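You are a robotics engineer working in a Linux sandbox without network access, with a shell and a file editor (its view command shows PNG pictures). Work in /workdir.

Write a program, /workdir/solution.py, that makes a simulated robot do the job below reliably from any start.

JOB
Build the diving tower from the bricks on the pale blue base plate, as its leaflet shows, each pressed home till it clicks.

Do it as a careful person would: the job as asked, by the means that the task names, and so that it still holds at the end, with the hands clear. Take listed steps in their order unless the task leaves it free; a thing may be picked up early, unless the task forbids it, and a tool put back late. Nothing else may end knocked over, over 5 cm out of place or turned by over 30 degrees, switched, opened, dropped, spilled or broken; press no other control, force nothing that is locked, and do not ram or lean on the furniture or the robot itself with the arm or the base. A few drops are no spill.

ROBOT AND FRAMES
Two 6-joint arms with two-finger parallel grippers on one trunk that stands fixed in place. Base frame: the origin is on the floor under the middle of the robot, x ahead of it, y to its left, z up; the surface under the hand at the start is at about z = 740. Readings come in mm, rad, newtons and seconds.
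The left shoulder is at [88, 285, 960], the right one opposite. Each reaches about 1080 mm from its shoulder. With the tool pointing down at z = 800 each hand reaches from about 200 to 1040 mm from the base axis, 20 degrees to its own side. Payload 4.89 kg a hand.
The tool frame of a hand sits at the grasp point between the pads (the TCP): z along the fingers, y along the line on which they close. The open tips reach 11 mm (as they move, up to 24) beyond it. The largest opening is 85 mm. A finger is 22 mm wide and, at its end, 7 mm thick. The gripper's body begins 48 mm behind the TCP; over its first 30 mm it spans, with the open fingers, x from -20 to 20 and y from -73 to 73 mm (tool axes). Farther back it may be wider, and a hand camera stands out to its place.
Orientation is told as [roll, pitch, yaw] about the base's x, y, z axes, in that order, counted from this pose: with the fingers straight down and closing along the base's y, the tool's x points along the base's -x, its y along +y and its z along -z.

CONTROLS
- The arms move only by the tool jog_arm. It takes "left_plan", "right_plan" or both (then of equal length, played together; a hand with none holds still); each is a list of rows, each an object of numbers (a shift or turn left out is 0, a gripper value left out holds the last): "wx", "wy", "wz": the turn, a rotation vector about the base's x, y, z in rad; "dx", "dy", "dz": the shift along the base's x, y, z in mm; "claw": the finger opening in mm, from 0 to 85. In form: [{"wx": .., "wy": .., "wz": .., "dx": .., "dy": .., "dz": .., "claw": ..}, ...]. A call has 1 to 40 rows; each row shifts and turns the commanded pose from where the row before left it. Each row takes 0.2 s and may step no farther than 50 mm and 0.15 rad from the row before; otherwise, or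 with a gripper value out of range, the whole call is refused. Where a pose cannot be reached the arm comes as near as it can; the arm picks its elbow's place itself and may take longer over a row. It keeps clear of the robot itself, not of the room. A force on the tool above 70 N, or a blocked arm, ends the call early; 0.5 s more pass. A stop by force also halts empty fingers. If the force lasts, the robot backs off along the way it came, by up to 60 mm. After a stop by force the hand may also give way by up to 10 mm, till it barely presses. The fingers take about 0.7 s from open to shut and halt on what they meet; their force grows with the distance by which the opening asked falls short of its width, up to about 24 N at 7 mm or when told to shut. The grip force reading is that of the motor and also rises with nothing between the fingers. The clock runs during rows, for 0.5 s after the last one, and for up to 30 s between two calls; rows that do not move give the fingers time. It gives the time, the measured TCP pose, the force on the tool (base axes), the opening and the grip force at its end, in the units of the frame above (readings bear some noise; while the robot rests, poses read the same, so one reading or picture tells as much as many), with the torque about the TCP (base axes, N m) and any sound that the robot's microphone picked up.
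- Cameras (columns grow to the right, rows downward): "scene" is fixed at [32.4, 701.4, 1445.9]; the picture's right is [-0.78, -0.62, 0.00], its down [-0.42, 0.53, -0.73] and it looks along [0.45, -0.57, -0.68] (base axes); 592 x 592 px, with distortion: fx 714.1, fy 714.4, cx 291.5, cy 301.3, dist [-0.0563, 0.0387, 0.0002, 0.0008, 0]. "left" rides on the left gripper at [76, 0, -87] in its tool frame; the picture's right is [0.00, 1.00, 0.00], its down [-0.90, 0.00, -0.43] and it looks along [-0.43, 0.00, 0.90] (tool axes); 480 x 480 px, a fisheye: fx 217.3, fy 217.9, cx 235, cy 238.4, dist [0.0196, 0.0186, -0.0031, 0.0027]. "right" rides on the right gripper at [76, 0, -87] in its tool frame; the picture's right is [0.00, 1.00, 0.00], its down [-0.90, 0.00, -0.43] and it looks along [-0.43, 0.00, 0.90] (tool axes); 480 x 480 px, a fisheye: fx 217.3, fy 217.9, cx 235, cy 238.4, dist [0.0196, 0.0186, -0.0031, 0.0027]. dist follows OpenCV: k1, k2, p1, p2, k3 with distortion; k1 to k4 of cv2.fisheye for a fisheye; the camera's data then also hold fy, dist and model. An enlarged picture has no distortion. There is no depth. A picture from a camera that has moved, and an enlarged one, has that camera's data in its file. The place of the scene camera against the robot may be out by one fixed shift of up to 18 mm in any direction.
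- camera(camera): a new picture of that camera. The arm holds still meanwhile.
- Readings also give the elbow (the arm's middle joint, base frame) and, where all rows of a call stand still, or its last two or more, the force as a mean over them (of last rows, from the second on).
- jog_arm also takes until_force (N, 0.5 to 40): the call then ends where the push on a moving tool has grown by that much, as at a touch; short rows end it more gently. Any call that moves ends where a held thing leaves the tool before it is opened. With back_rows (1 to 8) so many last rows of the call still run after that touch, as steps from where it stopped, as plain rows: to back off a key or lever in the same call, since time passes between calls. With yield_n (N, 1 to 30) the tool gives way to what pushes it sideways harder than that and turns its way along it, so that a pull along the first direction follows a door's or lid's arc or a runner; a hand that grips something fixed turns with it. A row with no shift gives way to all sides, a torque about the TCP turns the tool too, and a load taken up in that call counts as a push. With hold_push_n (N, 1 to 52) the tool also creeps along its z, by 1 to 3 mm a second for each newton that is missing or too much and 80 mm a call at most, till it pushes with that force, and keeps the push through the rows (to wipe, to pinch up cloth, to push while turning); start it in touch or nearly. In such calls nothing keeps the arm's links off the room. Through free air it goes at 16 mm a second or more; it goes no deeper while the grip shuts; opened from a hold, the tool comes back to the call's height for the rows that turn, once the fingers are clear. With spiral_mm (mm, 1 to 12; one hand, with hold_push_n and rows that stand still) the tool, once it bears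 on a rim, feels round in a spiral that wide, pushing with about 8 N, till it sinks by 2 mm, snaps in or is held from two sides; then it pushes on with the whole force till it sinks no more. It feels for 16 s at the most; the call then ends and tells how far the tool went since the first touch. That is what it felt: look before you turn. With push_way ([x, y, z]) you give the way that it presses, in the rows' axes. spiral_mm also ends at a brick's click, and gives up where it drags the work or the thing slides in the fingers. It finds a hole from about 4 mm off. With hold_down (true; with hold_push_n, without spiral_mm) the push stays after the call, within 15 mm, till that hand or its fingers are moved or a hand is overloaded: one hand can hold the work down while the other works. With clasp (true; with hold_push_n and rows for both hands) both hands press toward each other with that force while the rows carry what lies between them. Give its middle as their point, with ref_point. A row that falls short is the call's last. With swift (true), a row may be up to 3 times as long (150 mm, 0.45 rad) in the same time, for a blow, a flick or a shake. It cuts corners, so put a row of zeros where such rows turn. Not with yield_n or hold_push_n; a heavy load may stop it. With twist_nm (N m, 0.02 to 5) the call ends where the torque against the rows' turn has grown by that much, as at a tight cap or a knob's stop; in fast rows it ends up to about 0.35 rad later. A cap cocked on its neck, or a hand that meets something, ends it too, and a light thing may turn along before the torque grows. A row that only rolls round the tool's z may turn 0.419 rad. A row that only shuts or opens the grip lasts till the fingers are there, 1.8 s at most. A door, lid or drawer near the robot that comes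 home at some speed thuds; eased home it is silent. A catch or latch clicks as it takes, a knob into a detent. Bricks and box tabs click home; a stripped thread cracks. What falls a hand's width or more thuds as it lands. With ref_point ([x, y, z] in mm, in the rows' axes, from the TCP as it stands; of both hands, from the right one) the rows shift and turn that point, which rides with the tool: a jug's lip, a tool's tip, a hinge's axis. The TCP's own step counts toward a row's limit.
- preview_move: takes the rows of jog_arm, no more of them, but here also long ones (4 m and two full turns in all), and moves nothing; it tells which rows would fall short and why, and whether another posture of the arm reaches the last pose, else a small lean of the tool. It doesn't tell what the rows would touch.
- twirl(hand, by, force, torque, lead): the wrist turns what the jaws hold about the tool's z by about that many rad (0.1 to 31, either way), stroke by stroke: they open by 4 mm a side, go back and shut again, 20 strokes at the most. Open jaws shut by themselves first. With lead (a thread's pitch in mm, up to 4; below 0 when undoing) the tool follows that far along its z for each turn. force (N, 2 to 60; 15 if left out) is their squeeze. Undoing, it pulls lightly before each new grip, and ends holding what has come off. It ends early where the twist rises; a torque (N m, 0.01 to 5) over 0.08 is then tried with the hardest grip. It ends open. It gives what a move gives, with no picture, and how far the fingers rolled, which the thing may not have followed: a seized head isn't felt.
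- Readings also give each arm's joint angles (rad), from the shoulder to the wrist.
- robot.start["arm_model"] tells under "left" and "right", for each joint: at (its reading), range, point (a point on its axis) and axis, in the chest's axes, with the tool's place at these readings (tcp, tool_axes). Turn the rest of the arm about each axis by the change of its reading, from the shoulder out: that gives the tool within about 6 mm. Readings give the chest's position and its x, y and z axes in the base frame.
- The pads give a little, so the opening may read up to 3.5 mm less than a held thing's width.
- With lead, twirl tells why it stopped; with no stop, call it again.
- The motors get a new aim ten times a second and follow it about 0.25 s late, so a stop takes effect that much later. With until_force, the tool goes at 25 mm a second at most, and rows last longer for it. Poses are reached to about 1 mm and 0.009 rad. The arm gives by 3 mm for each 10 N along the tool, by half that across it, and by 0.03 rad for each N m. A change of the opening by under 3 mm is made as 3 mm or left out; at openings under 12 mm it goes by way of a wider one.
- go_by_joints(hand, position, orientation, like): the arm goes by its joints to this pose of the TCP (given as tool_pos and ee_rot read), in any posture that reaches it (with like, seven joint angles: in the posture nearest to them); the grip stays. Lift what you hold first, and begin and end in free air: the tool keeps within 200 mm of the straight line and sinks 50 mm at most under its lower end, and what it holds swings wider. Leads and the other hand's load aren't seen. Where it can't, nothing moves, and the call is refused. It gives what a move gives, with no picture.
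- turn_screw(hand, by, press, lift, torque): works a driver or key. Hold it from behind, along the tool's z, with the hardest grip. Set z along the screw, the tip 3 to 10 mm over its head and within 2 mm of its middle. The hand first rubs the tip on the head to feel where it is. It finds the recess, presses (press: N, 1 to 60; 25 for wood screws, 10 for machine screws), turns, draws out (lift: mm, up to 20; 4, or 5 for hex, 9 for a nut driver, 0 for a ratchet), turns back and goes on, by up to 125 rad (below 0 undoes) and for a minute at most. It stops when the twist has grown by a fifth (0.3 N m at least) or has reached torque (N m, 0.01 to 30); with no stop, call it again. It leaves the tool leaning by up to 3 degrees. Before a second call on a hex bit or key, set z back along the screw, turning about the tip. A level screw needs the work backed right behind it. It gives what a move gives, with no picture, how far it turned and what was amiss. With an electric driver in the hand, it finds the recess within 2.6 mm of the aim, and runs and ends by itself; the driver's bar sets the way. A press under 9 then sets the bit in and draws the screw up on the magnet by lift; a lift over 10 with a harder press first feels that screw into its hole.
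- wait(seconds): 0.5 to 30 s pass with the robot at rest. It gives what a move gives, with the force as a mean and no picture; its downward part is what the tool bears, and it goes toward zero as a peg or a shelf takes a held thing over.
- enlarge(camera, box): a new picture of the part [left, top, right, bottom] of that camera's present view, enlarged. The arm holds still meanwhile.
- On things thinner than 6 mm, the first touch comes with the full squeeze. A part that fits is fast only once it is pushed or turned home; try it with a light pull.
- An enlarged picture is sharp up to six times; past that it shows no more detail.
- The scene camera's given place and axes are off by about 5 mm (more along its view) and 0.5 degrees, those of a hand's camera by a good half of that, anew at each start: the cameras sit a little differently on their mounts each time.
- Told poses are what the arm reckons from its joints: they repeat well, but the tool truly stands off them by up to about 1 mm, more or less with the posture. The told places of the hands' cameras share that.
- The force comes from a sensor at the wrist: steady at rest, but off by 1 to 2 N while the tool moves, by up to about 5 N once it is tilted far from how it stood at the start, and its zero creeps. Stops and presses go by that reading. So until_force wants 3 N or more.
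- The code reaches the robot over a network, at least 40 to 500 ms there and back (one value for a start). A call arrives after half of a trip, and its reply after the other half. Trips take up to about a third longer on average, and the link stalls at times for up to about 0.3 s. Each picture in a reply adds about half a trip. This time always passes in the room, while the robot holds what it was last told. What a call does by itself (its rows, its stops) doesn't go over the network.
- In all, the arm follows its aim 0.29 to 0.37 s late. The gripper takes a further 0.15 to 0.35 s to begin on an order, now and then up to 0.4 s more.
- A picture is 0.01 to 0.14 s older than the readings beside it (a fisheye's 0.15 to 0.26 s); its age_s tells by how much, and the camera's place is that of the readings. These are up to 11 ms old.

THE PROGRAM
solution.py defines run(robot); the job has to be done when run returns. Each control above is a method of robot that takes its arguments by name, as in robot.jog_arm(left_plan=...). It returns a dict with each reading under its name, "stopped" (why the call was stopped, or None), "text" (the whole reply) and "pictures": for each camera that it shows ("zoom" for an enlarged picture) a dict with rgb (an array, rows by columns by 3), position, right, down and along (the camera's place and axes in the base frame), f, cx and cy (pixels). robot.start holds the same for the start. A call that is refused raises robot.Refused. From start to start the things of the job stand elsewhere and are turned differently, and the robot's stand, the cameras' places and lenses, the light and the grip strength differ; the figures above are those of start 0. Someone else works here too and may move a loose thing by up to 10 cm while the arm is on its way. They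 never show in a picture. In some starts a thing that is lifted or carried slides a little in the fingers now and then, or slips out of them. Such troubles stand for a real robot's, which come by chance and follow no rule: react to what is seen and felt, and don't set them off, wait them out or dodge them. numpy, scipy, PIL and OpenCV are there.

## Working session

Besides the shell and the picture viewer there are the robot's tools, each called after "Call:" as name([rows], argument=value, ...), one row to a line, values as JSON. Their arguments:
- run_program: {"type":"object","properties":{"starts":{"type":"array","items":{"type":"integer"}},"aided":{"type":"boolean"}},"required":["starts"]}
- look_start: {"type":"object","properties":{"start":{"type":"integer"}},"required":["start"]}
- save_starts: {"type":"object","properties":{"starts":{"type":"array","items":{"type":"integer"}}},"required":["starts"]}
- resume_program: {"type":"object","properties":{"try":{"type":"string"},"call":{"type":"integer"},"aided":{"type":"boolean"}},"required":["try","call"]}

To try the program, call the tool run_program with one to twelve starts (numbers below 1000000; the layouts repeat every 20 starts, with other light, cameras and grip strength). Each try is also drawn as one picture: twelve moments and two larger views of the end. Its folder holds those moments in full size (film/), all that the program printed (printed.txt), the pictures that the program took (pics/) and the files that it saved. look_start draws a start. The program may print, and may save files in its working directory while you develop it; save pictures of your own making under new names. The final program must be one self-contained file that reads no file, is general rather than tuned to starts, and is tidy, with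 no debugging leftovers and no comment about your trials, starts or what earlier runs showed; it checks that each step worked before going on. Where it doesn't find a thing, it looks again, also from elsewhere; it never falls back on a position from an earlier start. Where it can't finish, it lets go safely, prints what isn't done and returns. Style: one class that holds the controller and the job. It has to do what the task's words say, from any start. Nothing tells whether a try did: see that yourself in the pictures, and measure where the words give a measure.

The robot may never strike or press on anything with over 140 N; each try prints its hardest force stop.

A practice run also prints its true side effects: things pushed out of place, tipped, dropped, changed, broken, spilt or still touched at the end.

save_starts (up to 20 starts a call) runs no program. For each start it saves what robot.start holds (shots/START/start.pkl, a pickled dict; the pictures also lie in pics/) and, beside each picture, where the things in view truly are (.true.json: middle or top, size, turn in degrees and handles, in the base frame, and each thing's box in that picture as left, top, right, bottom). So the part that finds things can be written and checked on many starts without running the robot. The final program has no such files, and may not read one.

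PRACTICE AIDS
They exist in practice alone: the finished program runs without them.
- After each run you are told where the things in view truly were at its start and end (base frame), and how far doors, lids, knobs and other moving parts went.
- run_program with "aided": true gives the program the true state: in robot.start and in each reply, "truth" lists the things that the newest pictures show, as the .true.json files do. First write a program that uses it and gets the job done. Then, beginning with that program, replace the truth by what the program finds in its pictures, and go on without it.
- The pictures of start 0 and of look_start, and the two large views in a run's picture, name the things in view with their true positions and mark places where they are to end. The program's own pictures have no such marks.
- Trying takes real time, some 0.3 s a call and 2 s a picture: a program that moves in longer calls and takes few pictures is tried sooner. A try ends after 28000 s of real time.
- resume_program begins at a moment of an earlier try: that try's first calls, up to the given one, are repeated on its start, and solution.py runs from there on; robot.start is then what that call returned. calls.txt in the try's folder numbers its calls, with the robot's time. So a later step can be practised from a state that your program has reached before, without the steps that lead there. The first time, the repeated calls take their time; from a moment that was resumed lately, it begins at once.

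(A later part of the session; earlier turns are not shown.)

```bash
cd /workdir/dev; cat part1.py
```

```text
"""Builds the diving tower on the pale blue base plate, in the order of its leaflet.

Pieces are found by their studs and measured by fitting their edges in the hand cameras'
pictures. Each one is aligned with its seat by sight, pressed till it clicks and checked.

Lengths are in mm, angles in rad, poses are 4 x 4 matrices. A piece's frame sits in the middle
of its underside, with z up and x along its length (down the slope of a sloped brick). A hand's
frame sits at the TCP, with y along the line of closing and z from the fingers to the wrist.
"""
import heapq
import re
from collections import Counter
from functools import lru_cache
from itertools import product
from types import SimpleNamespace as Record

import cv2
import numpy as np
from scipy.optimize import least_squares
from scipy.sparse.csgraph import connected_components
from scipy.spatial import ConvexHull, cKDTree
from scipy.spatial.transform import Rotation

PITCH, BRICK, PLATE, STUD, SLOPE_LIP, PLAY = 16.0, 19.2, 6.4, 4.2, 7.0, 0.25
STUD_RIMS, TUBE_RIMS, WALL = (2.9, 4.63), (4.65, 6.45), 2.85
TABLE = 740.0
UPRIGHT = 0.6       # A piece that is tilted by more than this has tumbled.
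SURE = 0.6          # A fit with this score leaves no doubt.
DIRECTIONS = 12     # So many directions of edges are told apart in a search.

# Studs along, studs across, height of the body.
SHAPES = {
    "base plate": (10, 6, PLATE),
    "2x6 plate": (6, 2, PLATE),
    "2x3 plate": (3, 2, PLATE),
    "2x4 brick": (4, 2, BRICK),
    "2x2 brick": (2, 2, BRICK),
    "slope": (2, 2, BRICK),
}

# The leaflet's steps: colour, shape, first column and first row in its view from above,
# height over the base plate, and how many of the piece's columns have studs under them.
STEPS = (
    ("white", "2x4 brick", 0, 0, 0, 4),
    ("red", "2x4 brick", 0, 0, BRICK, 4),
    ("white", "2x4 brick", 0, 0, 2 * BRICK, 4),
    ("yellow", "2x6 plate", 0, 0, 3 * BRICK, 4),
    ("red", "slope", 0, 0, 3 * BRICK + PLATE, 2),
    ("red", "2x4 brick", 0, 4, 0, 4),
    ("yellow", "2x6 plate", 0, 4, BRICK, 4),
    ("orange", "2x3 plate", 7, 4, 0, 3),
    ("green", "2x2 brick", 8, 0, 0, 2),
    ("green", "slope", 8, 0, BRICK, 2),
)
HUES = {"red": 2, "orange": 18, "yellow": 36, "green": 130, "blue": 205}

SIDES = {"left": 1, "right": -1}
WRIST = 242.0               # From the TCP to the wrist.
WRIST_LINK = 100.0          # From the wrist to the end of the forearm.
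WRIST_OFFSET = 134.0        # From the wrist to the arm's plane.
NEAR, FAR = 305.0, 900.0    # The wrist's range from the arm's base.
TWIST = 2.8                 # How far the hand may turn against the arm.
STIFFNESS = 2.8             # N for each mm that the arm gives along the tool.


# ---------------------------------------------------------------- geometry

def frame(shift=(0, 0, 0), turn=(0, 0, 0)):
    pose = np.eye(4)
    pose[:3, :3] = Rotation.from_rotvec(turn).as_matrix()
    pose[:3, 3] = shift
    return pose


def spin(angle):
    return frame(turn=(0, 0, angle))


def apply(pose, points):
    return np.asarray(points, float) @ pose[:3, :3].T + pose[:3, 3]


def inverse(pose):
    return np.linalg.inv(pose)


def norm(vectors):
    return np.linalg.norm(vectors, axis=-1)


def turn_between(start, end):
    return Rotation.from_matrix(end[:3, :3] @ start[:3, :3].T).as_rotvec()


def tilt_of(pose):
    return np.arccos(np.clip(pose[2, 2], -1, 1))


def heading(pose):
    return np.arctan2(pose[1, 0] - pose[0, 1], pose[0, 0] + pose[1, 1])


def lifted(pose, height):
    return frame((0, 0, height)) @ pose


def backed(pose, way):
    return pose @ frame((0, 0, way))


def apart(model, first, second, axes=3):
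    """How far a model's corners lie apart at two poses."""
    return norm((apply(first, model.corners) - apply(second, model.corners))[:, :axes]).max()


def wrap(angle):
    return (angle + np.pi) % (2 * np.pi) - np.pi


def prism(profile, axis, half, spacing):
    """A convex profile, drawn out by +-half along an axis: its planes and points on its edges."""
    corners = np.array([np.insert(np.array(p, float), axis, s * half) for s in (-1, 1) for p in profile])
    planes = np.unique(ConvexHull(corners).equations.round(6) + 0.0, axis=0)
    n = len(profile)
    ends = [(s + i, s + (i + 1) % n) for s in (0, n) for i in range(n)] + [(i, n + i) for i in range(n)]
    edges = []
    for a, b in corners[np.array(ends)]:
        count = int(np.ceil(norm(b - a) / spacing))
        faces = planes[np.argsort(abs(planes @ np.append((a + b) / 2, 1)))[:2], :3]
        edges += [np.r_[a + (b - a) * (k + 0.5) / count, (b - a) / norm(b - a), faces.ravel()] for k in range(count)]
    return Record(planes=planes, edges=np.array(edges), corners=corners)


def rectangle(left, right, bottom, top):
    return [(left, bottom), (right, bottom), (right, top), (left, top)]


def moved_edges(pose, edges):
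    """Rows of point, tangent and the two face normals, carried into another frame."""
    rows = (edges.reshape(-1, 4, 3) @ pose[:3, :3].T).reshape(-1, 12)
    rows[:, :3] += pose[:3, 3]
    return rows


def moved_planes(pose, solids):
    return [planes @ inverse(pose) for planes in solids]


def distance(points, solids):
    """About how far each point lies outside the nearest of some convex solids."""
    return np.min([(points @ p[:, :3].T + p[:, 3]).max(1) for p in solids] + [np.full(len(points), 1e3)], axis=0)


def hidden(points, eye, solids):
    """Which points have one of the solids between them and the eye."""
    rays = eye - points
    blocked = np.zeros(len(points), bool)
    for planes in solids:
        rate = rays @ planes[:, :3].T + 1e-9
        cross = -(points @ planes[:, :3].T + planes[:, 3] + 0.3) / rate
        blocked |= np.where(rate < 0, cross, 0).max(1).clip(0) < np.where(rate > 0, cross, 1).min(1).clip(None, 1)
    return blocked


@lru_cache(None)
def piece_model(shape):
    along, across, height = SHAPES[shape]
    a, b = along * PITCH / 2 - PLAY, across * PITCH / 2 - PLAY
    profile = rectangle(-a, a, 0, height)
    if shape == "slope":
        profile[2:3] = [(a, SLOPE_LIP), (0, height)]
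    body = prism(profile, 1, b, 1.5 if along < 10 else 2.5)
    grid = np.array(list(product(range(1 if shape == "slope" else along), range(across))))
    studs = np.c_[(grid - [(along - 1) / 2, (across - 1) / 2]) * PITCH, np.full(len(grid), height + STUD)]
    angles = np.linspace(0, 2 * np.pi, 16 if along < 10 else 10, endpoint=False)
    circle = list(zip(np.cos(angles), np.sin(angles)))
    rims = [np.r_[stud + [r * x, r * y, 0], -y, x, 0, 0, 0, 1, (x, y, 0) if r == STUD_RIMS[1] else (0, 0, 1)]
            for stud in studs for r in STUD_RIMS for x, y in circle]
    hollow = prism(rectangle(WALL - a, a - WALL, 0, 1), 1, b - WALL, 2.5).edges
    underside = [edge[:6] for edge in hollow if abs(edge[2]) < 0.1]
    underside += [((k + 1 - along / 2) * PITCH + r * x, r * y, 0, -y, x, 0)
                  for k in range(along - 1) for r in TUBE_RIMS for x, y in circle]
    rims += [np.r_[edge, 0, 0, -1, 0, 0, -1] for edge in underside if across == 2]
    low, high = studs.min(0) - STUD_RIMS[1], studs.max(0) + STUD_RIMS[1]
    crown = prism(rectangle(low[0], high[0], height, height + STUD), 1, high[1], 4)
    return Record(edges=np.vstack([body.edges, rims]), body=[body.planes], grid=grid, studs=studs,
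                  corners=body.corners, size=np.array([2 * a, 2 * b, height]), centre=np.array([0, 0, height / 2]),
                  solids=[body.planes, crown.planes], skin=np.vstack([body.edges[::2, :3], crown.edges[:, :3]]))


def seat(index):
    """Where the piece of a step belongs, in the base plate's frame. Slopes fall toward column 0."""
    _, shape, column, row, level, _ = STEPS[index]
    along, across, _ = SHAPES[shape]
    return frame(((column + along / 2 - 5) * PITCH, (3 - row - across / 2) * PITCH, PLATE + level), (0, 0, np.pi))


@lru_cache(None)
def tower_model(built):
    """The base plate with the pieces of some steps on it."""
    parts = [(np.eye(4), piece_model("base plate"))] + [(seat(i), piece_model(STEPS[i][1])) for i in built]
    body = [p for pose, part in parts for p in moved_planes(pose, part.body)]
    studs = np.vstack([apply(pose, part.studs) for pose, part in parts])
    return Record(edges=np.vstack([moved_edges(pose, part.edges) for pose, part in parts]), body=body,
                  studs=studs[distance(studs, body) > 1], centre=np.array([0, 0, PLATE]),
                  solids=[p for pose, part in parts for p in moved_planes(pose, part.solids)],
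                  skin=np.vstack([apply(pose, part.skin) for pose, part in parts]))


def tip_reach(width):
    """How far the fingertips reach beyond the TCP at an opening."""
    return np.sqrt(57 ** 2 - (width / 2 - 5.7) ** 2) - 32.8


@lru_cache(None)
def gripper_model(width):
    y, z = width / 2, -tip_reach(width)
    elbow = (min(62 + width / 5.5, 74), 66 + width / 4)
    fingers = [(rectangle(y, y + 7, z, z + 39), 11), (rectangle(y + 7, y + 14, z + 6.5, z + 45), 7.5),
               ([(y + 2, z + 40), (y + 28, z + 45), (y + 33, z + 50), elbow, (elbow[0] - 5, elbow[1] + 9), (9, 85)], 13),
               ([(y, z + 42), (y + 13, z + 46), (22, 85), (7, 80)], 19)]
    parts = [prism([(side * a, b) for a, b in profile], 0, half, 5) for profile, half in fingers for side in (-1, 1)]
    parts += [prism(rectangle(-15, 15, 48, 100), 1, 38, 10), prism(rectangle(-38, 55, 85, 250), 1, 38, 15),
              prism(rectangle(-100, -67, 85, 120), 1, 13, 8)]
    return Record(solids=[p.planes for p in parts], sight=[p.planes for p in parts[:-2]],
                  skin=np.vstack([p.edges[:, :3] for p in parts]), tips=np.vstack([p.corners for p in parts[:2]]))


@lru_cache(None)
def pad_model():
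    """The outline of the open fingers' pads, as the hand's camera sees it."""
    pads = [prism(rectangle(side * 42.55, side * 49.5, -9.5, 26), 0, 9.5, 1) for side in (-1, 1)]
    edges = np.vstack([pad.edges for pad in pads])
    x, y, z = edges[:, :3].T
    outline = (z < -9.4) | (z < 24) & (abs(y) < 43) & (x > 0)
    return Record(edges=edges[outline], body=[pad.planes for pad in pads], studs=(), centre=np.zeros(3))


@lru_cache(None)
def leaflet_model():
    """The room to be kept free for the leaflet, which leans back from its foot."""
    block = prism([(0, 0), (400, 0), (400, 290), (140, 290)], 1, 900, 2000)
    return Record(solids=[block.planes], skin=block.corners)


@lru_cache(None)
def table_model():
    """The layer over the table in which a piece may lie unseen."""
    layer = prism(rectangle(-900, 900, -50, 16), 1, 900, 2000)
    return Record(solids=[layer.planes], skin=layer.corners)


def laid(model, pose):
    """A pose, shifted so that the model rests on the level z = 0 with its centre over the origin."""
    return frame((*-apply(pose, model.centre)[:2], -apply(pose, model.skin)[:, 2].min())) @ pose


@lru_cache(None)
def rests(shape, propped):
    """The poses in which a piece can come to lie by itself and, if asked, propped up on something."""
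    model, turns = piece_model(shape), [(0, 0, 0), (np.pi, 0, 0)]
    if model.size[2] > PLATE or propped:
        turns.append((np.pi / 2, 0, 0))
    if shape in ("2x4 brick", "slope"):
        turns.append((0, -np.pi / 2, 0))
    if shape == "slope":
        turns += [(-np.pi / 2, 0, 0), (0, np.pi - np.arctan2(BRICK + STUD - SLOPE_LIP, 1.5 * PITCH - STUD_RIMS[1]), 0)]
    if propped:
        angles = (0.75, 2.4, -0.75, -2.4) if shape == "slope" else (0.75, 2.4)
        turns += [angle * axis for angle in angles for axis in np.eye(3)[:2]]
    return [laid(model, frame(turn=turn)) for turn in turns]


@lru_cache(None)
def grips(shape):
    """The ways to hold an upright piece: the hand's pose in the piece's frame, and what speaks against it.

    Those with a pose of rest lean so far that they serve only to lay the piece down elsewhere.
    """
    length, breadth, height = piece_model(shape).size
    tips = 4.5 if shape == "slope" else 8.0 if height > PLATE else 1.8
    room = int(length / 2 - 10) // 4
    options = []
    for quarter, shift, lean in product(range(4), range(-4 * room, 4 * room + 1, 4), (0, -0.2, 0.2, -0.38, 0.38)):
        if quarter % 2 == 0 or (shift == 0 and length < 70 and shape != "slope"):
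            width = length if quarter % 2 else breadth
            pose = frame((shift, 0, tips + 11 * abs(np.sin(lean)))) @ spin(quarter * np.pi / 2) @ frame(turn=(0, lean, 0))
            cost = 50 * abs(lean) + 5 * (width > breadth)
            options.append(Record(pose=backed(pose, tip_reach(width)), width=width, cost=cost, rest=None))
    return options + [grip for grip in righting_grips(shape, (0, 0, 1)) if tilt_of(grip.pose) > 0.45]


def hold_places(model, hand, width, verticals):
    """Where a hand that is turned so can hold a piece, clear of the table with each of some verticals.

    Gives the hand's poses in the piece's frame with the areas held, the largest first.
    """
    across = np.array(list(product(np.arange(-50, 51, 2.5), (0,), np.arange(-50, 51, 2.5))))
    places = model.centre + apply(hand, across)
    skin = gripper_model(round(width)).skin + (0, 0, tip_reach(width))
    for up in verticals:
        lowest = (apply(hand, skin) @ up - np.minimum(1.5 + 0.12 * skin[:, 2], 10)).min()
        places = places[places @ up + lowest > (model.skin @ up).min()]
    places = places[distance(places, model.solids) < 6]
    local = (model.skin - places[:, None]) @ hand[:3, :3]
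    places = places[~((abs(local[..., 0]) < 21) & (local[..., 2] > 38)).any(1)]
    pads = apply(hand, [(x, y, z) for y in (1 - width / 2, width / 2 - 1) for x in range(-9, 10, 2) for z in range(1, 20, 2)])
    areas = 4 * (distance((places[:, None] + pads).reshape(-1, 3), model.body) < 0).reshape(-1, 2, 100).all(1).sum(1)
    order = np.argsort(-areas, kind="stable")
    return [(backed(frame(places[k]) @ hand, tip_reach(width)), areas[k]) for k in order if areas[k] > 18]


@lru_cache(None)
def righting_grips(shape, up, scant=False):
    """The ways to hold a tumbled piece, each with a pose to lay it down in, upright or nearer to it.

    up is the vertical in the piece's frame. The hand leans one way to take the piece and the other to lay it down.
    Scant grips take it by any corner, only to get it out of a tight place.
    """
    model, up, options = piece_model(shape), np.array(up), []
    for axis, side, way in product((0, 1), (1, -1), (1, -1)):
        if abs(up[axis]) > (0.6 if scant else 0.4) or model.size[axis] > 70:
            continue
        closing, level = side * np.eye(3)[axis], np.eye(4)
        ahead = np.cross(closing, up) / norm(np.cross(closing, up))
        level[:3, :3] = np.column_stack([ahead, closing, np.cross(ahead, closing)])
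        due = way * np.arctan2(level[2, 0], level[2, 2]) % (2 * np.pi)
        turns = {0} if scant else {0, min(due, np.pi / 2), min(due, 1.92)} if due < 3.5 else ()
        for turn, lean in product(turns, np.arange(0, 1.1, 0.26 if scant else 0.13)):
            if turn - lean < 1.3:
< truncated lines 331-491 >
...(view, edges, 1.5 * spread)
        by_shift = np.column_stack([((view.pixels(edges[:, :3] + 0.1 * e) - pixels) * normal).sum(1) * 10 for e in np.eye(3)])
        jacobian = np.c_[by_shift, np.cross(edges[:, :3] - centre, by_shift)]
        strayed = np.r_[centre - apply(first, model.centre), turn_between(first, pose)]
        change = np.zeros(6)
        for width in (1, 0.7, 0.5, 0.5):
            weighted = jacobian.T * quality / (1 + ((way - jacobian @ change) / (width * spread)) ** 2) ** 2 / (3 * spread) ** 2
            change = np.linalg.solve(weighted @ jacobian + np.diag(stiffness), weighted @ way - stiffness * strayed)
        pose = frame(centre + change[:3], change[3:]) @ frame(-centre) @ pose
        score = np.mean(quality * np.exp(-0.5 * ((way - jacobian @ change) / max(0.3 * scale, 0.8)) ** 2))
    return Record(pose=pose, score=float(score), count=len(seen))


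def best_fit(view, model, guesses, enough=1.0, **options):
    best = Record(pose=None, score=-1.0)
    for guess in guesses:
        best = max(best, fit(view, model, guess, **options), key=lambda found: found.score)
        if best.score >= enough:
            break
    return best


def edge_maps(view, spread):
    """For edges of each direction, how sure it is that one runs within some pixels of each pixel."""
    xx, yy, xy = (a.sum(-1) for a in (view.gx * view.gx, view.gy * view.gy, view.gx * view.gy))
    disc = cv2.getStructuringElement(cv2.MORPH_ELLIPSE, (2 * int(spread / 2) + 1,) * 2)
    grid = np.dstack(np.meshgrid(*(np.arange(n, dtype=np.float32) for n in xx.shape[::-1])))
    maps = []
    for angle in np.arange(DIRECTIONS) * np.pi / DIRECTIONS:
        normal = np.float32([-np.sin(angle), np.cos(angle)])
        across = normal[0] ** 2 * xx + normal[1] ** 2 * yy + 2 * normal.prod() * xy
        quality = (3 * across - 2 * (xx + yy)).clip(0) / (across + (4 * view.noise) ** 2 + 1e-12)
        beside = np.maximum(*(cv2.remap(across, grid + side * normal, None, cv2.INTER_LINEAR) for side in (-1, 1)))
        maps.append(cv2.GaussianBlur(cv2.dilate(quality * (across > 0.8 * beside), disc), (0, 0), max(spread / 2, 0.6)))
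    return np.array(maps) - np.mean(maps, axis=0)


def match(view, maps, edges, shifts):
    """How well edges agree with a view at each of many shifts."""
    pixels = view.pixels(edges[:, :3] + shifts.mean(0))
    along = view.pixels(edges[:, :3] + shifts.mean(0) + 0.1 * edges[:, 3:6]) - pixels
    direction = np.rint(np.arctan2(along[:, 1], along[:, 0]) * DIRECTIONS / np.pi).astype(int) % DIRECTIONS
    pixels = np.rint(view.pixels(shifts[:, None] + edges[:, :3])).astype(int).clip(0, np.array(maps.shape[:0:-1]) - 1)
    return maps[direction, pixels[..., 1], pixels[..., 0]].mean(1)


def nudged(view, model, pose, blockers=(), reach=7):
    """A pose, shifted on the level to where its edges agree best with a view."""
    edges = moved_edges(pose, visible_edges(view, model, pose, blockers))
    if len(edges) < 30:
        return pose
    steps = np.arange(-reach, reach + 0.1, 0.7)
    shifts = np.array(list(product(steps, steps, (0,))))
    maps = edge_maps(view, 0.6 * view.f / norm(pose[:3, 3] - view.eye))
    return frame(shifts[match(view, maps, edges[::len(edges) // 700 + 1], shifts).argmax()]) @ pose


def stud_peaks(view, height):
    """Where the view shows the rings of studs, as points on a level plane."""
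    cell = 0.6
    rows, columns = view.rgb.shape[:2]
    middle = view.pixels(view.eye + view.camera[:3, 2])
    rays = np.array([[*(np.array(c) - middle) / view.f, 1] for c in product((0, columns), (0, rows))]) @ view.camera[:3, :3].T
    ground = rays[:, :2] * ((view.eye[2] - height) / np.maximum(-rays[:, 2:], 0.05))
    low, high = view.eye[:2] + ground.min(0).clip(-450, 450), view.eye[:2] + ground.max(0).clip(-450, 450)
    xs, ys = np.arange(low[0], high[0] + 20, cell), np.arange(low[1], high[1] + 20, cell)
    plane = np.stack(np.broadcast_arrays(xs[:, None], ys[None], height), -1)
    top = cv2.remap(view.rgb, view.pixels(plane).astype(np.float32), None, cv2.INTER_LINEAR, borderMode=cv2.BORDER_REPLICATE)
    gx, gy = gradients(top, 0.7)
    xx, yy, xy = (cv2.GaussianBlur(a.sum(-1), (0, 0), 0.7) for a in (gx * gx, gy * gy, gx * gy))
    y, x = np.mgrid[-9:10, -9:10] * cell
    radius, angle = np.hypot(x, y), 2 * np.arctan2(y, x)
    ring = ((radius > 2.3) & (radius < 5)) / np.maximum(radius, 1)
    ring /= ring.sum()
    total = xx + yy + 0.02 ** 2
    response = cv2.filter2D((xx - yy) / total, -1, ring * np.cos(angle)) + cv2.filter2D(2 * xy / total, -1, ring * np.sin(angle))
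    peaks = (response == cv2.dilate(response, np.ones((15, 15)))) & (response > 0.42)
    points, strength = plane[peaks], response[peaks]
    keep = in_picture(view, points) & ~hidden(points, view.eye, view.blockers)
    points, strength = points[keep], strength[keep]
    span = norm(points[:, None] - points[None])
    echo = (strength[None] > strength[:, None]) & (span < 10) | (strength[None] > strength[:, None] + 0.12) & (span < 13.5)
    return points[~echo.any(1)]


def stud_groups(view, height, known=()):
    """Studs that stand next to each other, with their places on a common grid; large groups first."""
    points = stud_peaks(view, height)
    if len(known):
        rays = known - view.eye
        points = points[cKDTree(view.eye + rays * (height - view.eye[2]) / rays[:, 2:]).query(points)[0] > 4]
    steps = points[None, :, :2] - points[:, None, :2]
    linked = (norm(steps) > 10) & (norm(steps) < 19.5)
    labels = connected_components(linked)[1] if len(points) else np.array([])
    groups = []
    for label in set(labels):
        members = np.flatnonzero(labels == label)
        if len(members) < 2:
            continue
        links = steps[members][linked[members]]
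        angle = np.angle(np.exp(4j * np.arctan2(links[:, 1], links[:, 0])).sum()) / 4
        local = steps @ spin(angle)[:2, :2]
        square = linked & (abs(local).min(-1) < 0.4 * abs(local).max(-1))
        queue = [members[square[members].sum(1).argmax()]]
        cells = {queue[0]: np.zeros(2, int)}
        for i in queue:
            for j in np.flatnonzero(square[i]):
                if j not in cells:
                    cells[j] = cells[i] + np.rint(local[i, j] / norm(local[i, j])).astype(int)
                    queue.append(j)
        if len(queue) > 1:
            groups.append(Record(points=points[queue], cells=np.array([cells[i] for i in queue]), angle=angle))
    return sorted(groups, key=lambda group: -len(group.points))


def pose_from_studs(view, studs, points, angle):
    """The pose that puts a model's studs where they are seen, for a piece that lies about level on the table."""
    def placed(v):
        return frame(v[:3], (v[3], v[4], 0)) @ spin(v[5])

    def misfit(v):
        seen = view.pixels(apply(placed(v), studs)) - view.pixels(points)
        return np.r_[seen.ravel() * norm(points[0] - view.eye) / view.f / 0.5, (v[2] - TABLE - 4) / 4, v[3:5] / 0.15]

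    start = points.mean(0) - apply(spin(angle), studs.mean(0))
    return placed(least_squares(misfit, np.r_[start[:2], TABLE + 4, 0, 0, angle], loss="soft_l1", max_nfev=12).x)


def placings(view, group, shape, turns, limit):
    """Poses at which a shape's studs cover most of a group's, with the share that they cover."""
    model, options = piece_model(shape), []
    for turn in range(turns):
        cells = np.rint(group.cells @ spin(turn * np.pi / 2)[:2, :2]).astype(int)
        size = model.grid.max(0)
        for corner in product(*(range(cells[:, k].min() - size[k], cells[:, k].max() + 1) for k in (0, 1))):
            inside = ((cells >= corner) & (cells <= size + corner)).all(1)
            if inside.sum() >= max(2, 0.5 * len(cells), min(0.5 * len(model.grid), 8)):
                options.append((inside, model.studs[(cells[inside] - corner) @ [size[1] + 1, 1]], turn))
    options.sort(key=lambda option: -option[0].sum())
    return [(pose_from_studs(view, studs, group.points[inside], group.angle + turn * np.pi / 2), inside.mean())
            for inside, studs, turn in options[:limit] if inside.sum() >= options[0][0].sum() - 1]


def colour_names(rgb):
    """The name of the colour of each pixel."""
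    hue, saturation, _ = cv2.split(cv2.cvtColor(rgb.astype(np.float32) / 255, cv2.COLOR_RGB2HSV))
    names = np.array(list(HUES))[abs(wrap(np.radians(hue[..., None] - list(HUES.values())))).argmin(-1)]
    return np.where(saturation > np.where(np.isin(names, ("green", "blue")), 0.2, 0.4), names, "white")


def colour_of(view, model, pose, blockers=()):
    """The colour of a piece, judged by its most vivid part, since glare washes out the rest."""
    corners = model.corners[(model.corners[:, 2] > 1) | (tilt_of(pose) > UPRIGHT)] * [0.85, 0.85, 1]
    points = apply(pose, np.random.default_rng(0).dirichlet(np.full(len(corners), 0.4), 1000) @ corners)
    points = points[in_picture(view, points) & ~hidden(points, view.eye, view.blockers + list(blockers))]
    if len(points) < 100:
        return None
    columns, rows = np.rint(view.pixels(points)).astype(int).T
    samples = cv2.blur(view.rgb, (3, 3))[rows, columns][None]
    hsv = cv2.cvtColor(samples, cv2.COLOR_RGB2HSV)[0].astype(float)
    vivid = hsv[:, 1] >= np.percentile(hsv[:, 1], 70)
    return str(colour_names(np.median(samples[0][vivid], axis=0)[None, None])[0, 0])


def rocked(pose, model, angle):
    """A pose, and the same pose tipped to each side about the studs, or about whatever else is on top."""
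    up = pose[2, :3]
    pivot = model.studs.mean(0) if tilt_of(pose) < UPRIGHT else model.centre + up * ((model.skin - model.centre) @ up).max()
    axes = np.delete(np.eye(3), abs(up).argmax(), axis=0)
    return [pose] + [pose @ frame(pivot, way * axis) @ frame(-pivot) for axis in axes[::-1] for way in (angle, -angle)]


def recognise(view, group):
    """The piece that a group of studs belongs to, or None."""
    best, merit = None, 0.0
    for shape in list(SHAPES)[1:]:
        model = piece_model(shape)
        for guess, share in placings(view, group, shape, 4 if shape == "slope" else 2, 4):
            found = best_fit(view, model, rocked(guess, model, 0.2), enough=0.7)
            colour = colour_of(view, model, found.pose)
            wanted = any(step[:2] == (colour, shape) for step in STEPS)
            if wanted and found.score > 0.45 and found.score * (1 + share) > merit:
                best, merit = Record(colour=colour, shape=shape, pose=found.pose, score=found.score), found.score * (1 + share)
    return best


def climb_grid(view, model, found, **options):
    """Makes sure that a fit isn't off by whole studs. Edges that are out of sight count neither for nor against it."""
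    def evidence(result):
        return (result.score - 0.25) * result.count

    while True:
        shifts = ((PITCH, 0, 0), (-PITCH, 0, 0), (0, PITCH, 0), (0, -PITCH, 0))
        fits = [fit(view, model, found.pose @ frame(shift), reaches=(1, 0.7, 0.5, 0.3), **options) for shift in shifts]
        other = max(fits, key=evidence)
        if not other.count or evidence(other) <= evidence(found) + 0.012 * found.count:
            return found
        found = other


def likely_poses(view, colour, shape, spots, propped):
    """For each way in which a piece can lie, the few poses on some spots that agree best with a view."""
    model, poses = piece_model(shape), []
    scale = view.f / norm(spots.mean(0) - view.eye)
    names = colour_names(cv2.blur(view.rgb, (3, 3)))
    maps = edge_maps(view, 2 * scale) * cv2.dilate(np.float32(np.isin(names, (colour, "white"))), np.ones((int(3 * scale) + 1,) * 2))
    tinted = cv2.blur(np.float32(names == colour), (int(24 * scale) + 1,) * 2) > 0.2
    columns, rows = np.rint(view.pixels(spots + (0, 0, 10))).astype(int).clip(0, np.array(names.shape[::-1]) - 1).T
    spots = spots[tinted[rows, columns]]
    if not len(spots):
        return poses
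    tiles = np.unique(np.floor((spots - spots.min(0)) / 90), axis=0, return_inverse=True)[1].ravel()
    for rest in rests(shape, propped):
        guesses = []
        for tile, turn in product(range(tiles.max() + 1), np.linspace(0, 2 * np.pi, 48, endpoint=False)):
            places = spots[tiles == tile]
            pose = frame(places.mean(0), (0, 0, turn)) @ rest
            edges = moved_edges(pose, visible_edges(view, model, pose, ()))
            if len(edges) >= 30:
                scores = match(view, maps, edges[::len(edges) // 80 + 1], places - places.mean(0))
                guesses.append((scores.max(), frame(places[scores.argmax()], (0, 0, turn)) @ rest))
        poses += [pose for _, pose in sorted(guesses, key=lambda guess: -guess[0])[:4]]
    return poses


def hunt(view, colour, shape, spots, blockers, hint=None):
    """The best fit of a piece in a view, whichever way up it lies on one of some spots. Blockers may hide some of it.

    With the hint of a pose the search is a closer one, which also tries that pose and leaning ones.
    """
    model, best = piece_model(shape), Record(colour=colour, shape=shape, pose=None, score=0.0)
    spots = spots[in_picture(view, spots) & ~hidden(spots, view.eye, view.blockers)]
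    if not len(spots):
        return best
    options = dict(enough=0.75, blockers=blockers)
    for guess in [hint] * (hint is not None) + likely_poses(view, colour, shape, spots, hint is not None):
        found = best_fit(view, model, rocked(guess, model, 0.25), **options)
        if found.score > max(best.score - 0.1, 0.3):
            found = best_fit(view, model, rocked(found.pose, model, 0.2), **options)
            found = climb_grid(view, model, found, blockers=blockers)
        skin = apply(found.pose, model.skin)
        score = found.score * min(1, 1.8 * np.mean(in_picture(view, skin) & ~hidden(skin, view.eye, blockers)))
        over_spot = norm((spots - apply(found.pose, model.centre))[:, :2]).min() < 8
        supported = cKDTree(spots).query(skin)[0].min() < 12 or skin[:, 2].min() < TABLE + 10
        sunk = skin[:, 2].min() < TABLE - 9 or distance(skin, blockers).min() < -3
        if score > best.score and over_spot and supported and not sunk and colour_of(view, model, found.pose, blockers) == colour:
            best.pose, best.score = found.pose, score
    return best


def find_plate(view, built):
    """The base plate with the pieces of some steps on it, wherever it stands in a view."""
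    model, best = tower_model(built), Record(pose=None, score=0.0)
    for group in stud_groups(view, TABLE + 18)[:2]:
        guesses = [pose for pose, _ in placings(view, group, "base plate", 2, 6)] if len(group.points) > 12 else []
        for turn in (0, np.pi) if guesses and built else (0,) if guesses else ():
            found = climb_grid(view, model, best_fit(view, model, [pose @ spin(turn) for pose in guesses]))
            if found.score > best.score and (built or colour_of(view, piece_model("base plate"), found.pose) == "blue"):
                best = found
    return best
```

```bash
cd /workdir/dev; sed -n 325,495p part1.py
```

```text
        ahead = np.cross(closing, up) / norm(np.cross(closing, up))
        level[:3, :3] = np.column_stack([ahead, closing, np.cross(ahead, closing)])
        due = way * np.arctan2(level[2, 0], level[2, 2]) % (2 * np.pi)
        turns = {0} if scant else {0, min(due, np.pi / 2), min(due, 1.92)} if due < 3.5 else ()
        for turn, lean in product(turns, np.arange(0, 1.1, 0.26 if scant else 0.13)):
            if turn - lean < 1.3:
                rest = inverse(level @ frame(turn=(0, way * turn, 0)))
                places = hold_places(model, level @ frame(turn=(0, way * lean, 0)), model.size[axis], (up, rest[2, :3]))
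                for pose, area in places[::len(places) // 40 + 1] if scant else places[:1]:
                    cost = 20 + (0 if scant else 70) * (due - turn) + 10 * (lean ** 2 + (turn - lean) ** 2) + 600 / area
                    options.append(Record(pose=pose, width=model.size[axis], cost=cost, turn=turn, rest=laid(model, rest)))
    return options


def other_than(hand):
    return "left" if hand == "right" else "right"


def symmetries(shape):
    count = {"slope": 1, "2x2 brick": 4}.get(shape, 2)
    return [spin(2 * np.pi * k / count) for k in range(count)]


def bearing_point(index):
    """The middle of the part of a step's piece that has studs under it, in its seat's frame."""
    return np.array([(SHAPES[STEPS[index][1]][0] - STEPS[index][5]) * PITCH / 2, 0, 0])


def centre_of(piece):
    return apply(piece.pose, piece_model(piece.shape).centre)


def holds(piece, scant):
    """The ways to hold a piece as it lies."""
    tilt, up = tilt_of(piece.pose), tuple(piece.pose[2, :3].round(2))
    if scant:
        return righting_grips(piece.shape, up, scant)
    return (righting_grips(piece.shape, up) if tilt > UPRIGHT else []) + (grips(piece.shape) if tilt < 1.0 else [])


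def way_round(pose):
    """Poses that the hand passes on its way down to a grip and up from it."""
    return [backed(pose, 16)] + [lifted(backed(pose, way), height) for way in (0, 32, 65) for height in (0, 15, 30, 50, 75)]


def cheapest(options, surcharge, check=None):
    """The option of the lowest finite cost that passes a check. Surcharge and check are asked only where they matter."""
    queue = [(option.cost, number, False) for number, option in enumerate(options)]
    heapq.heapify(queue)
    while queue and queue[0][0] < np.inf:
        cost, number, settled = heapq.heappop(queue)
        if not settled:
            heapq.heappush(queue, (cost + surcharge(options[number]), number, True))
        elif check is None or check(options[number]):
            options[number].cost = cost
            return options[number]
    return None


def crowding(gap):
    """What speaks against a narrow gap."""
    return 3 * max(0, 5 - gap) + 0.3 * max(0, 12 - gap) if gap > 0.3 else np.inf


def clearance(model, pose, obstacles):
    """The narrowest gap between a model at a pose and obstacles, given as (model, pose) pairs."""
    gap = 50.0
    for other, place in obstacles:
        if norm(place[:2, 3] - pose[:2, 3]) < 130 + 150 * norm(pose[:2, 2]) + abs(other.skin[:, :2]).max():
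            into = inverse(place) @ pose
            gap = min(gap, distance(apply(into, model.skin), other.solids).min(),
                      distance(apply(inverse(into), other.skin), model.solids).min())
    return gap


# ---------------------------------------------------------------- vision

def camera_pose(picture):
    pose = np.eye(4)
    pose[:3] = np.column_stack([picture[key] for key in ("right", "down", "along", "position")])
    return pose


def project(lens, camera, points):
    """The pixels at which a camera sees points."""
    seen = (points - camera[:3, 3]) @ camera[:3, :3]
    if lens.get("model") == "fisheye":
        radius = norm(seen[..., :2]) + 1e-9
        angle = np.arctan2(radius, seen[..., 2])
        scale = angle * (1 + sum(k * angle ** (2 * i + 2) for i, k in enumerate(lens["dist"]))) / radius
    else:
        scale = 1 / np.maximum(seen[..., 2], 1e-3)
    return seen[..., :2] * scale[..., None] * [lens["f"], lens.get("fy", lens["f"])] + [lens["cx"], lens["cy"]]


def gradients(rgb, blur):
    logged = np.log(cv2.GaussianBlur(rgb.astype(np.float32), (0, 0), blur) + 25)
    return cv2.Sobel(logged, -1, 1, 0, scale=1 / 8), cv2.Sobel(logged, -1, 0, 1, scale=1 / 8)


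def make_view(picture, camera, blockers=()):
    """A picture made ready for measuring; blockers are the solids that may stand in the way."""
    gx, gy = gradients(picture["rgb"], 1.0)
    return Record(rgb=picture["rgb"], gx=gx, gy=gy, noise=float(np.median(norm(gx[::4, ::4]))), f=picture["f"],
                  camera=camera, eye=camera[:3, 3], blockers=list(blockers),
                  pixels=lambda points: project(picture, camera, points))


def in_picture(view, points):
    pixels = view.pixels(points)
    return ((pixels > 3) & (pixels < np.array(view.rgb.shape[1::-1]) - 4)).all(-1)


def visible_edges(view, model, pose, blockers):
    eye = apply(inverse(pose), view.eye)
    rays = eye - model.edges[:, :3]
    rays /= norm(rays)[:, None]
    facing = np.maximum((rays * model.edges[:, 6:9]).sum(1), (rays * model.edges[:, 9:]).sum(1)) > 0.05
    keep = facing & in_picture(view, apply(pose, model.edges[:, :3]))
    edges, rays = model.edges[keep], rays[keep]
    if len(model.studs):
        tree = cKDTree(model.studs * [1, 1, 2])
        off_rim = tree.query(edges[:, :3] * [1, 1, 2])[0] > 4.7
        for step in (2, 4, 6):
            keep = ~off_rim | (tree.query((edges[:, :3] + step * rays + [0, 0, 1]) * [1, 1, 2])[0] > 5.6)
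            edges, rays, off_rim = edges[keep], rays[keep], off_rim[keep]
    return edges[~hidden(edges[:, :3], eye, model.body + moved_planes(inverse(pose), view.blockers + list(blockers)))]


def find_edges(view, edges, reach):
    """For each model edge point: its normal in the picture, the way to the real edge, and that edge's quality."""
    pixels = view.pixels(edges[:, :3])
    along = view.pixels(edges[:, :3] + 0.1 * edges[:, 3:6]) - pixels
    along /= norm(along)[:, None] + 1e-12
    normal = along[:, ::-1] * [-1, 1]
    span = int(np.ceil(2.5 * reach)) + 2
    offsets = np.arange(-span, span + 1.0)
    samples = (pixels[:, None] + offsets[:, None] * normal[:, None]).astype(np.float32)
    gx, gy = (cv2.remap(g, samples, None, cv2.INTER_LINEAR) for g in (view.gx, view.gy))
    across, aslant = (((gx * d[:, None, :1] + gy * d[:, None, 1:]) ** 2).sum(-1) for d in (normal, along))
    strength = np.sqrt(across)
    quality = (across - 2 * aslant).clip(0) / (across + (2.5 * view.noise) ** 2 + 1e-12)
    peak = (strength[:, 1:-1] >= strength[:, :-2]) & (strength[:, 1:-1] > strength[:, 2:])
    merit = peak * (quality * np.sqrt(strength) * np.exp(-0.5 * (offsets / reach) ** 2))[:, 1:-1]
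    row, best = np.arange(len(edges)), merit.argmax(1) + 1
    before, at, after = strength[row, best - 1], strength[row, best], strength[row, best + 1]
    way = offsets[best] + (0.5 * (before - after) / np.minimum(before - 2 * at + after, -1e-9)).clip(-0.5, 0.5)
    return pixels, normal, way, quality[row, best] * (merit[row, best - 1] > 0)


def fit(view, model, pose, reaches=(2, 1.5, 1.2, 1, 0.7, 0.5, 0.4, 0.3), slack=(20, 20, 20, 0.3, 0.3, 0.5), blockers=()):
    """Draws a pose onto the edges in a view. Of the count of edge points in sight, score is the share found.

    reaches: how far to search in each round; slack: how far the pose may be off, along and about the base's axes.
    """
    first, stiffness, score = pose, 1 / np.array(slack) ** 2, 0.0
    for number, reach in enumerate(reaches):
        if number % 3 == 0:
            seen = visible_edges(view, model, pose, blockers)
        centre = apply(pose, model.centre)
        depth = (centre - view.eye) @ view.camera[:3, 2]
        if len(seen) < 30 or depth < 40:
            return Record(pose=pose, score=0.0, count=0)
        scale = view.f / depth
        spread = max(reach * scale, 1.0)
        edges = moved_edges(pose, seen)
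        pixels, normal, way, quality = find_edges(view, edges, 1.5 * spread)
        by_shift = np.column_stack([((view.pixels(edges[:, :3] + 0.1 * e) - pixels) * normal).sum(1) * 10 for e in np.eye(3)])
        jacobian = np.c_[by_shift, np.cross(edges[:, :3] - centre, by_shift)]
        strayed = np.r_[centre - apply(first, model.centre), turn_between(first, pose)]
        change = np.zeros(6)
```

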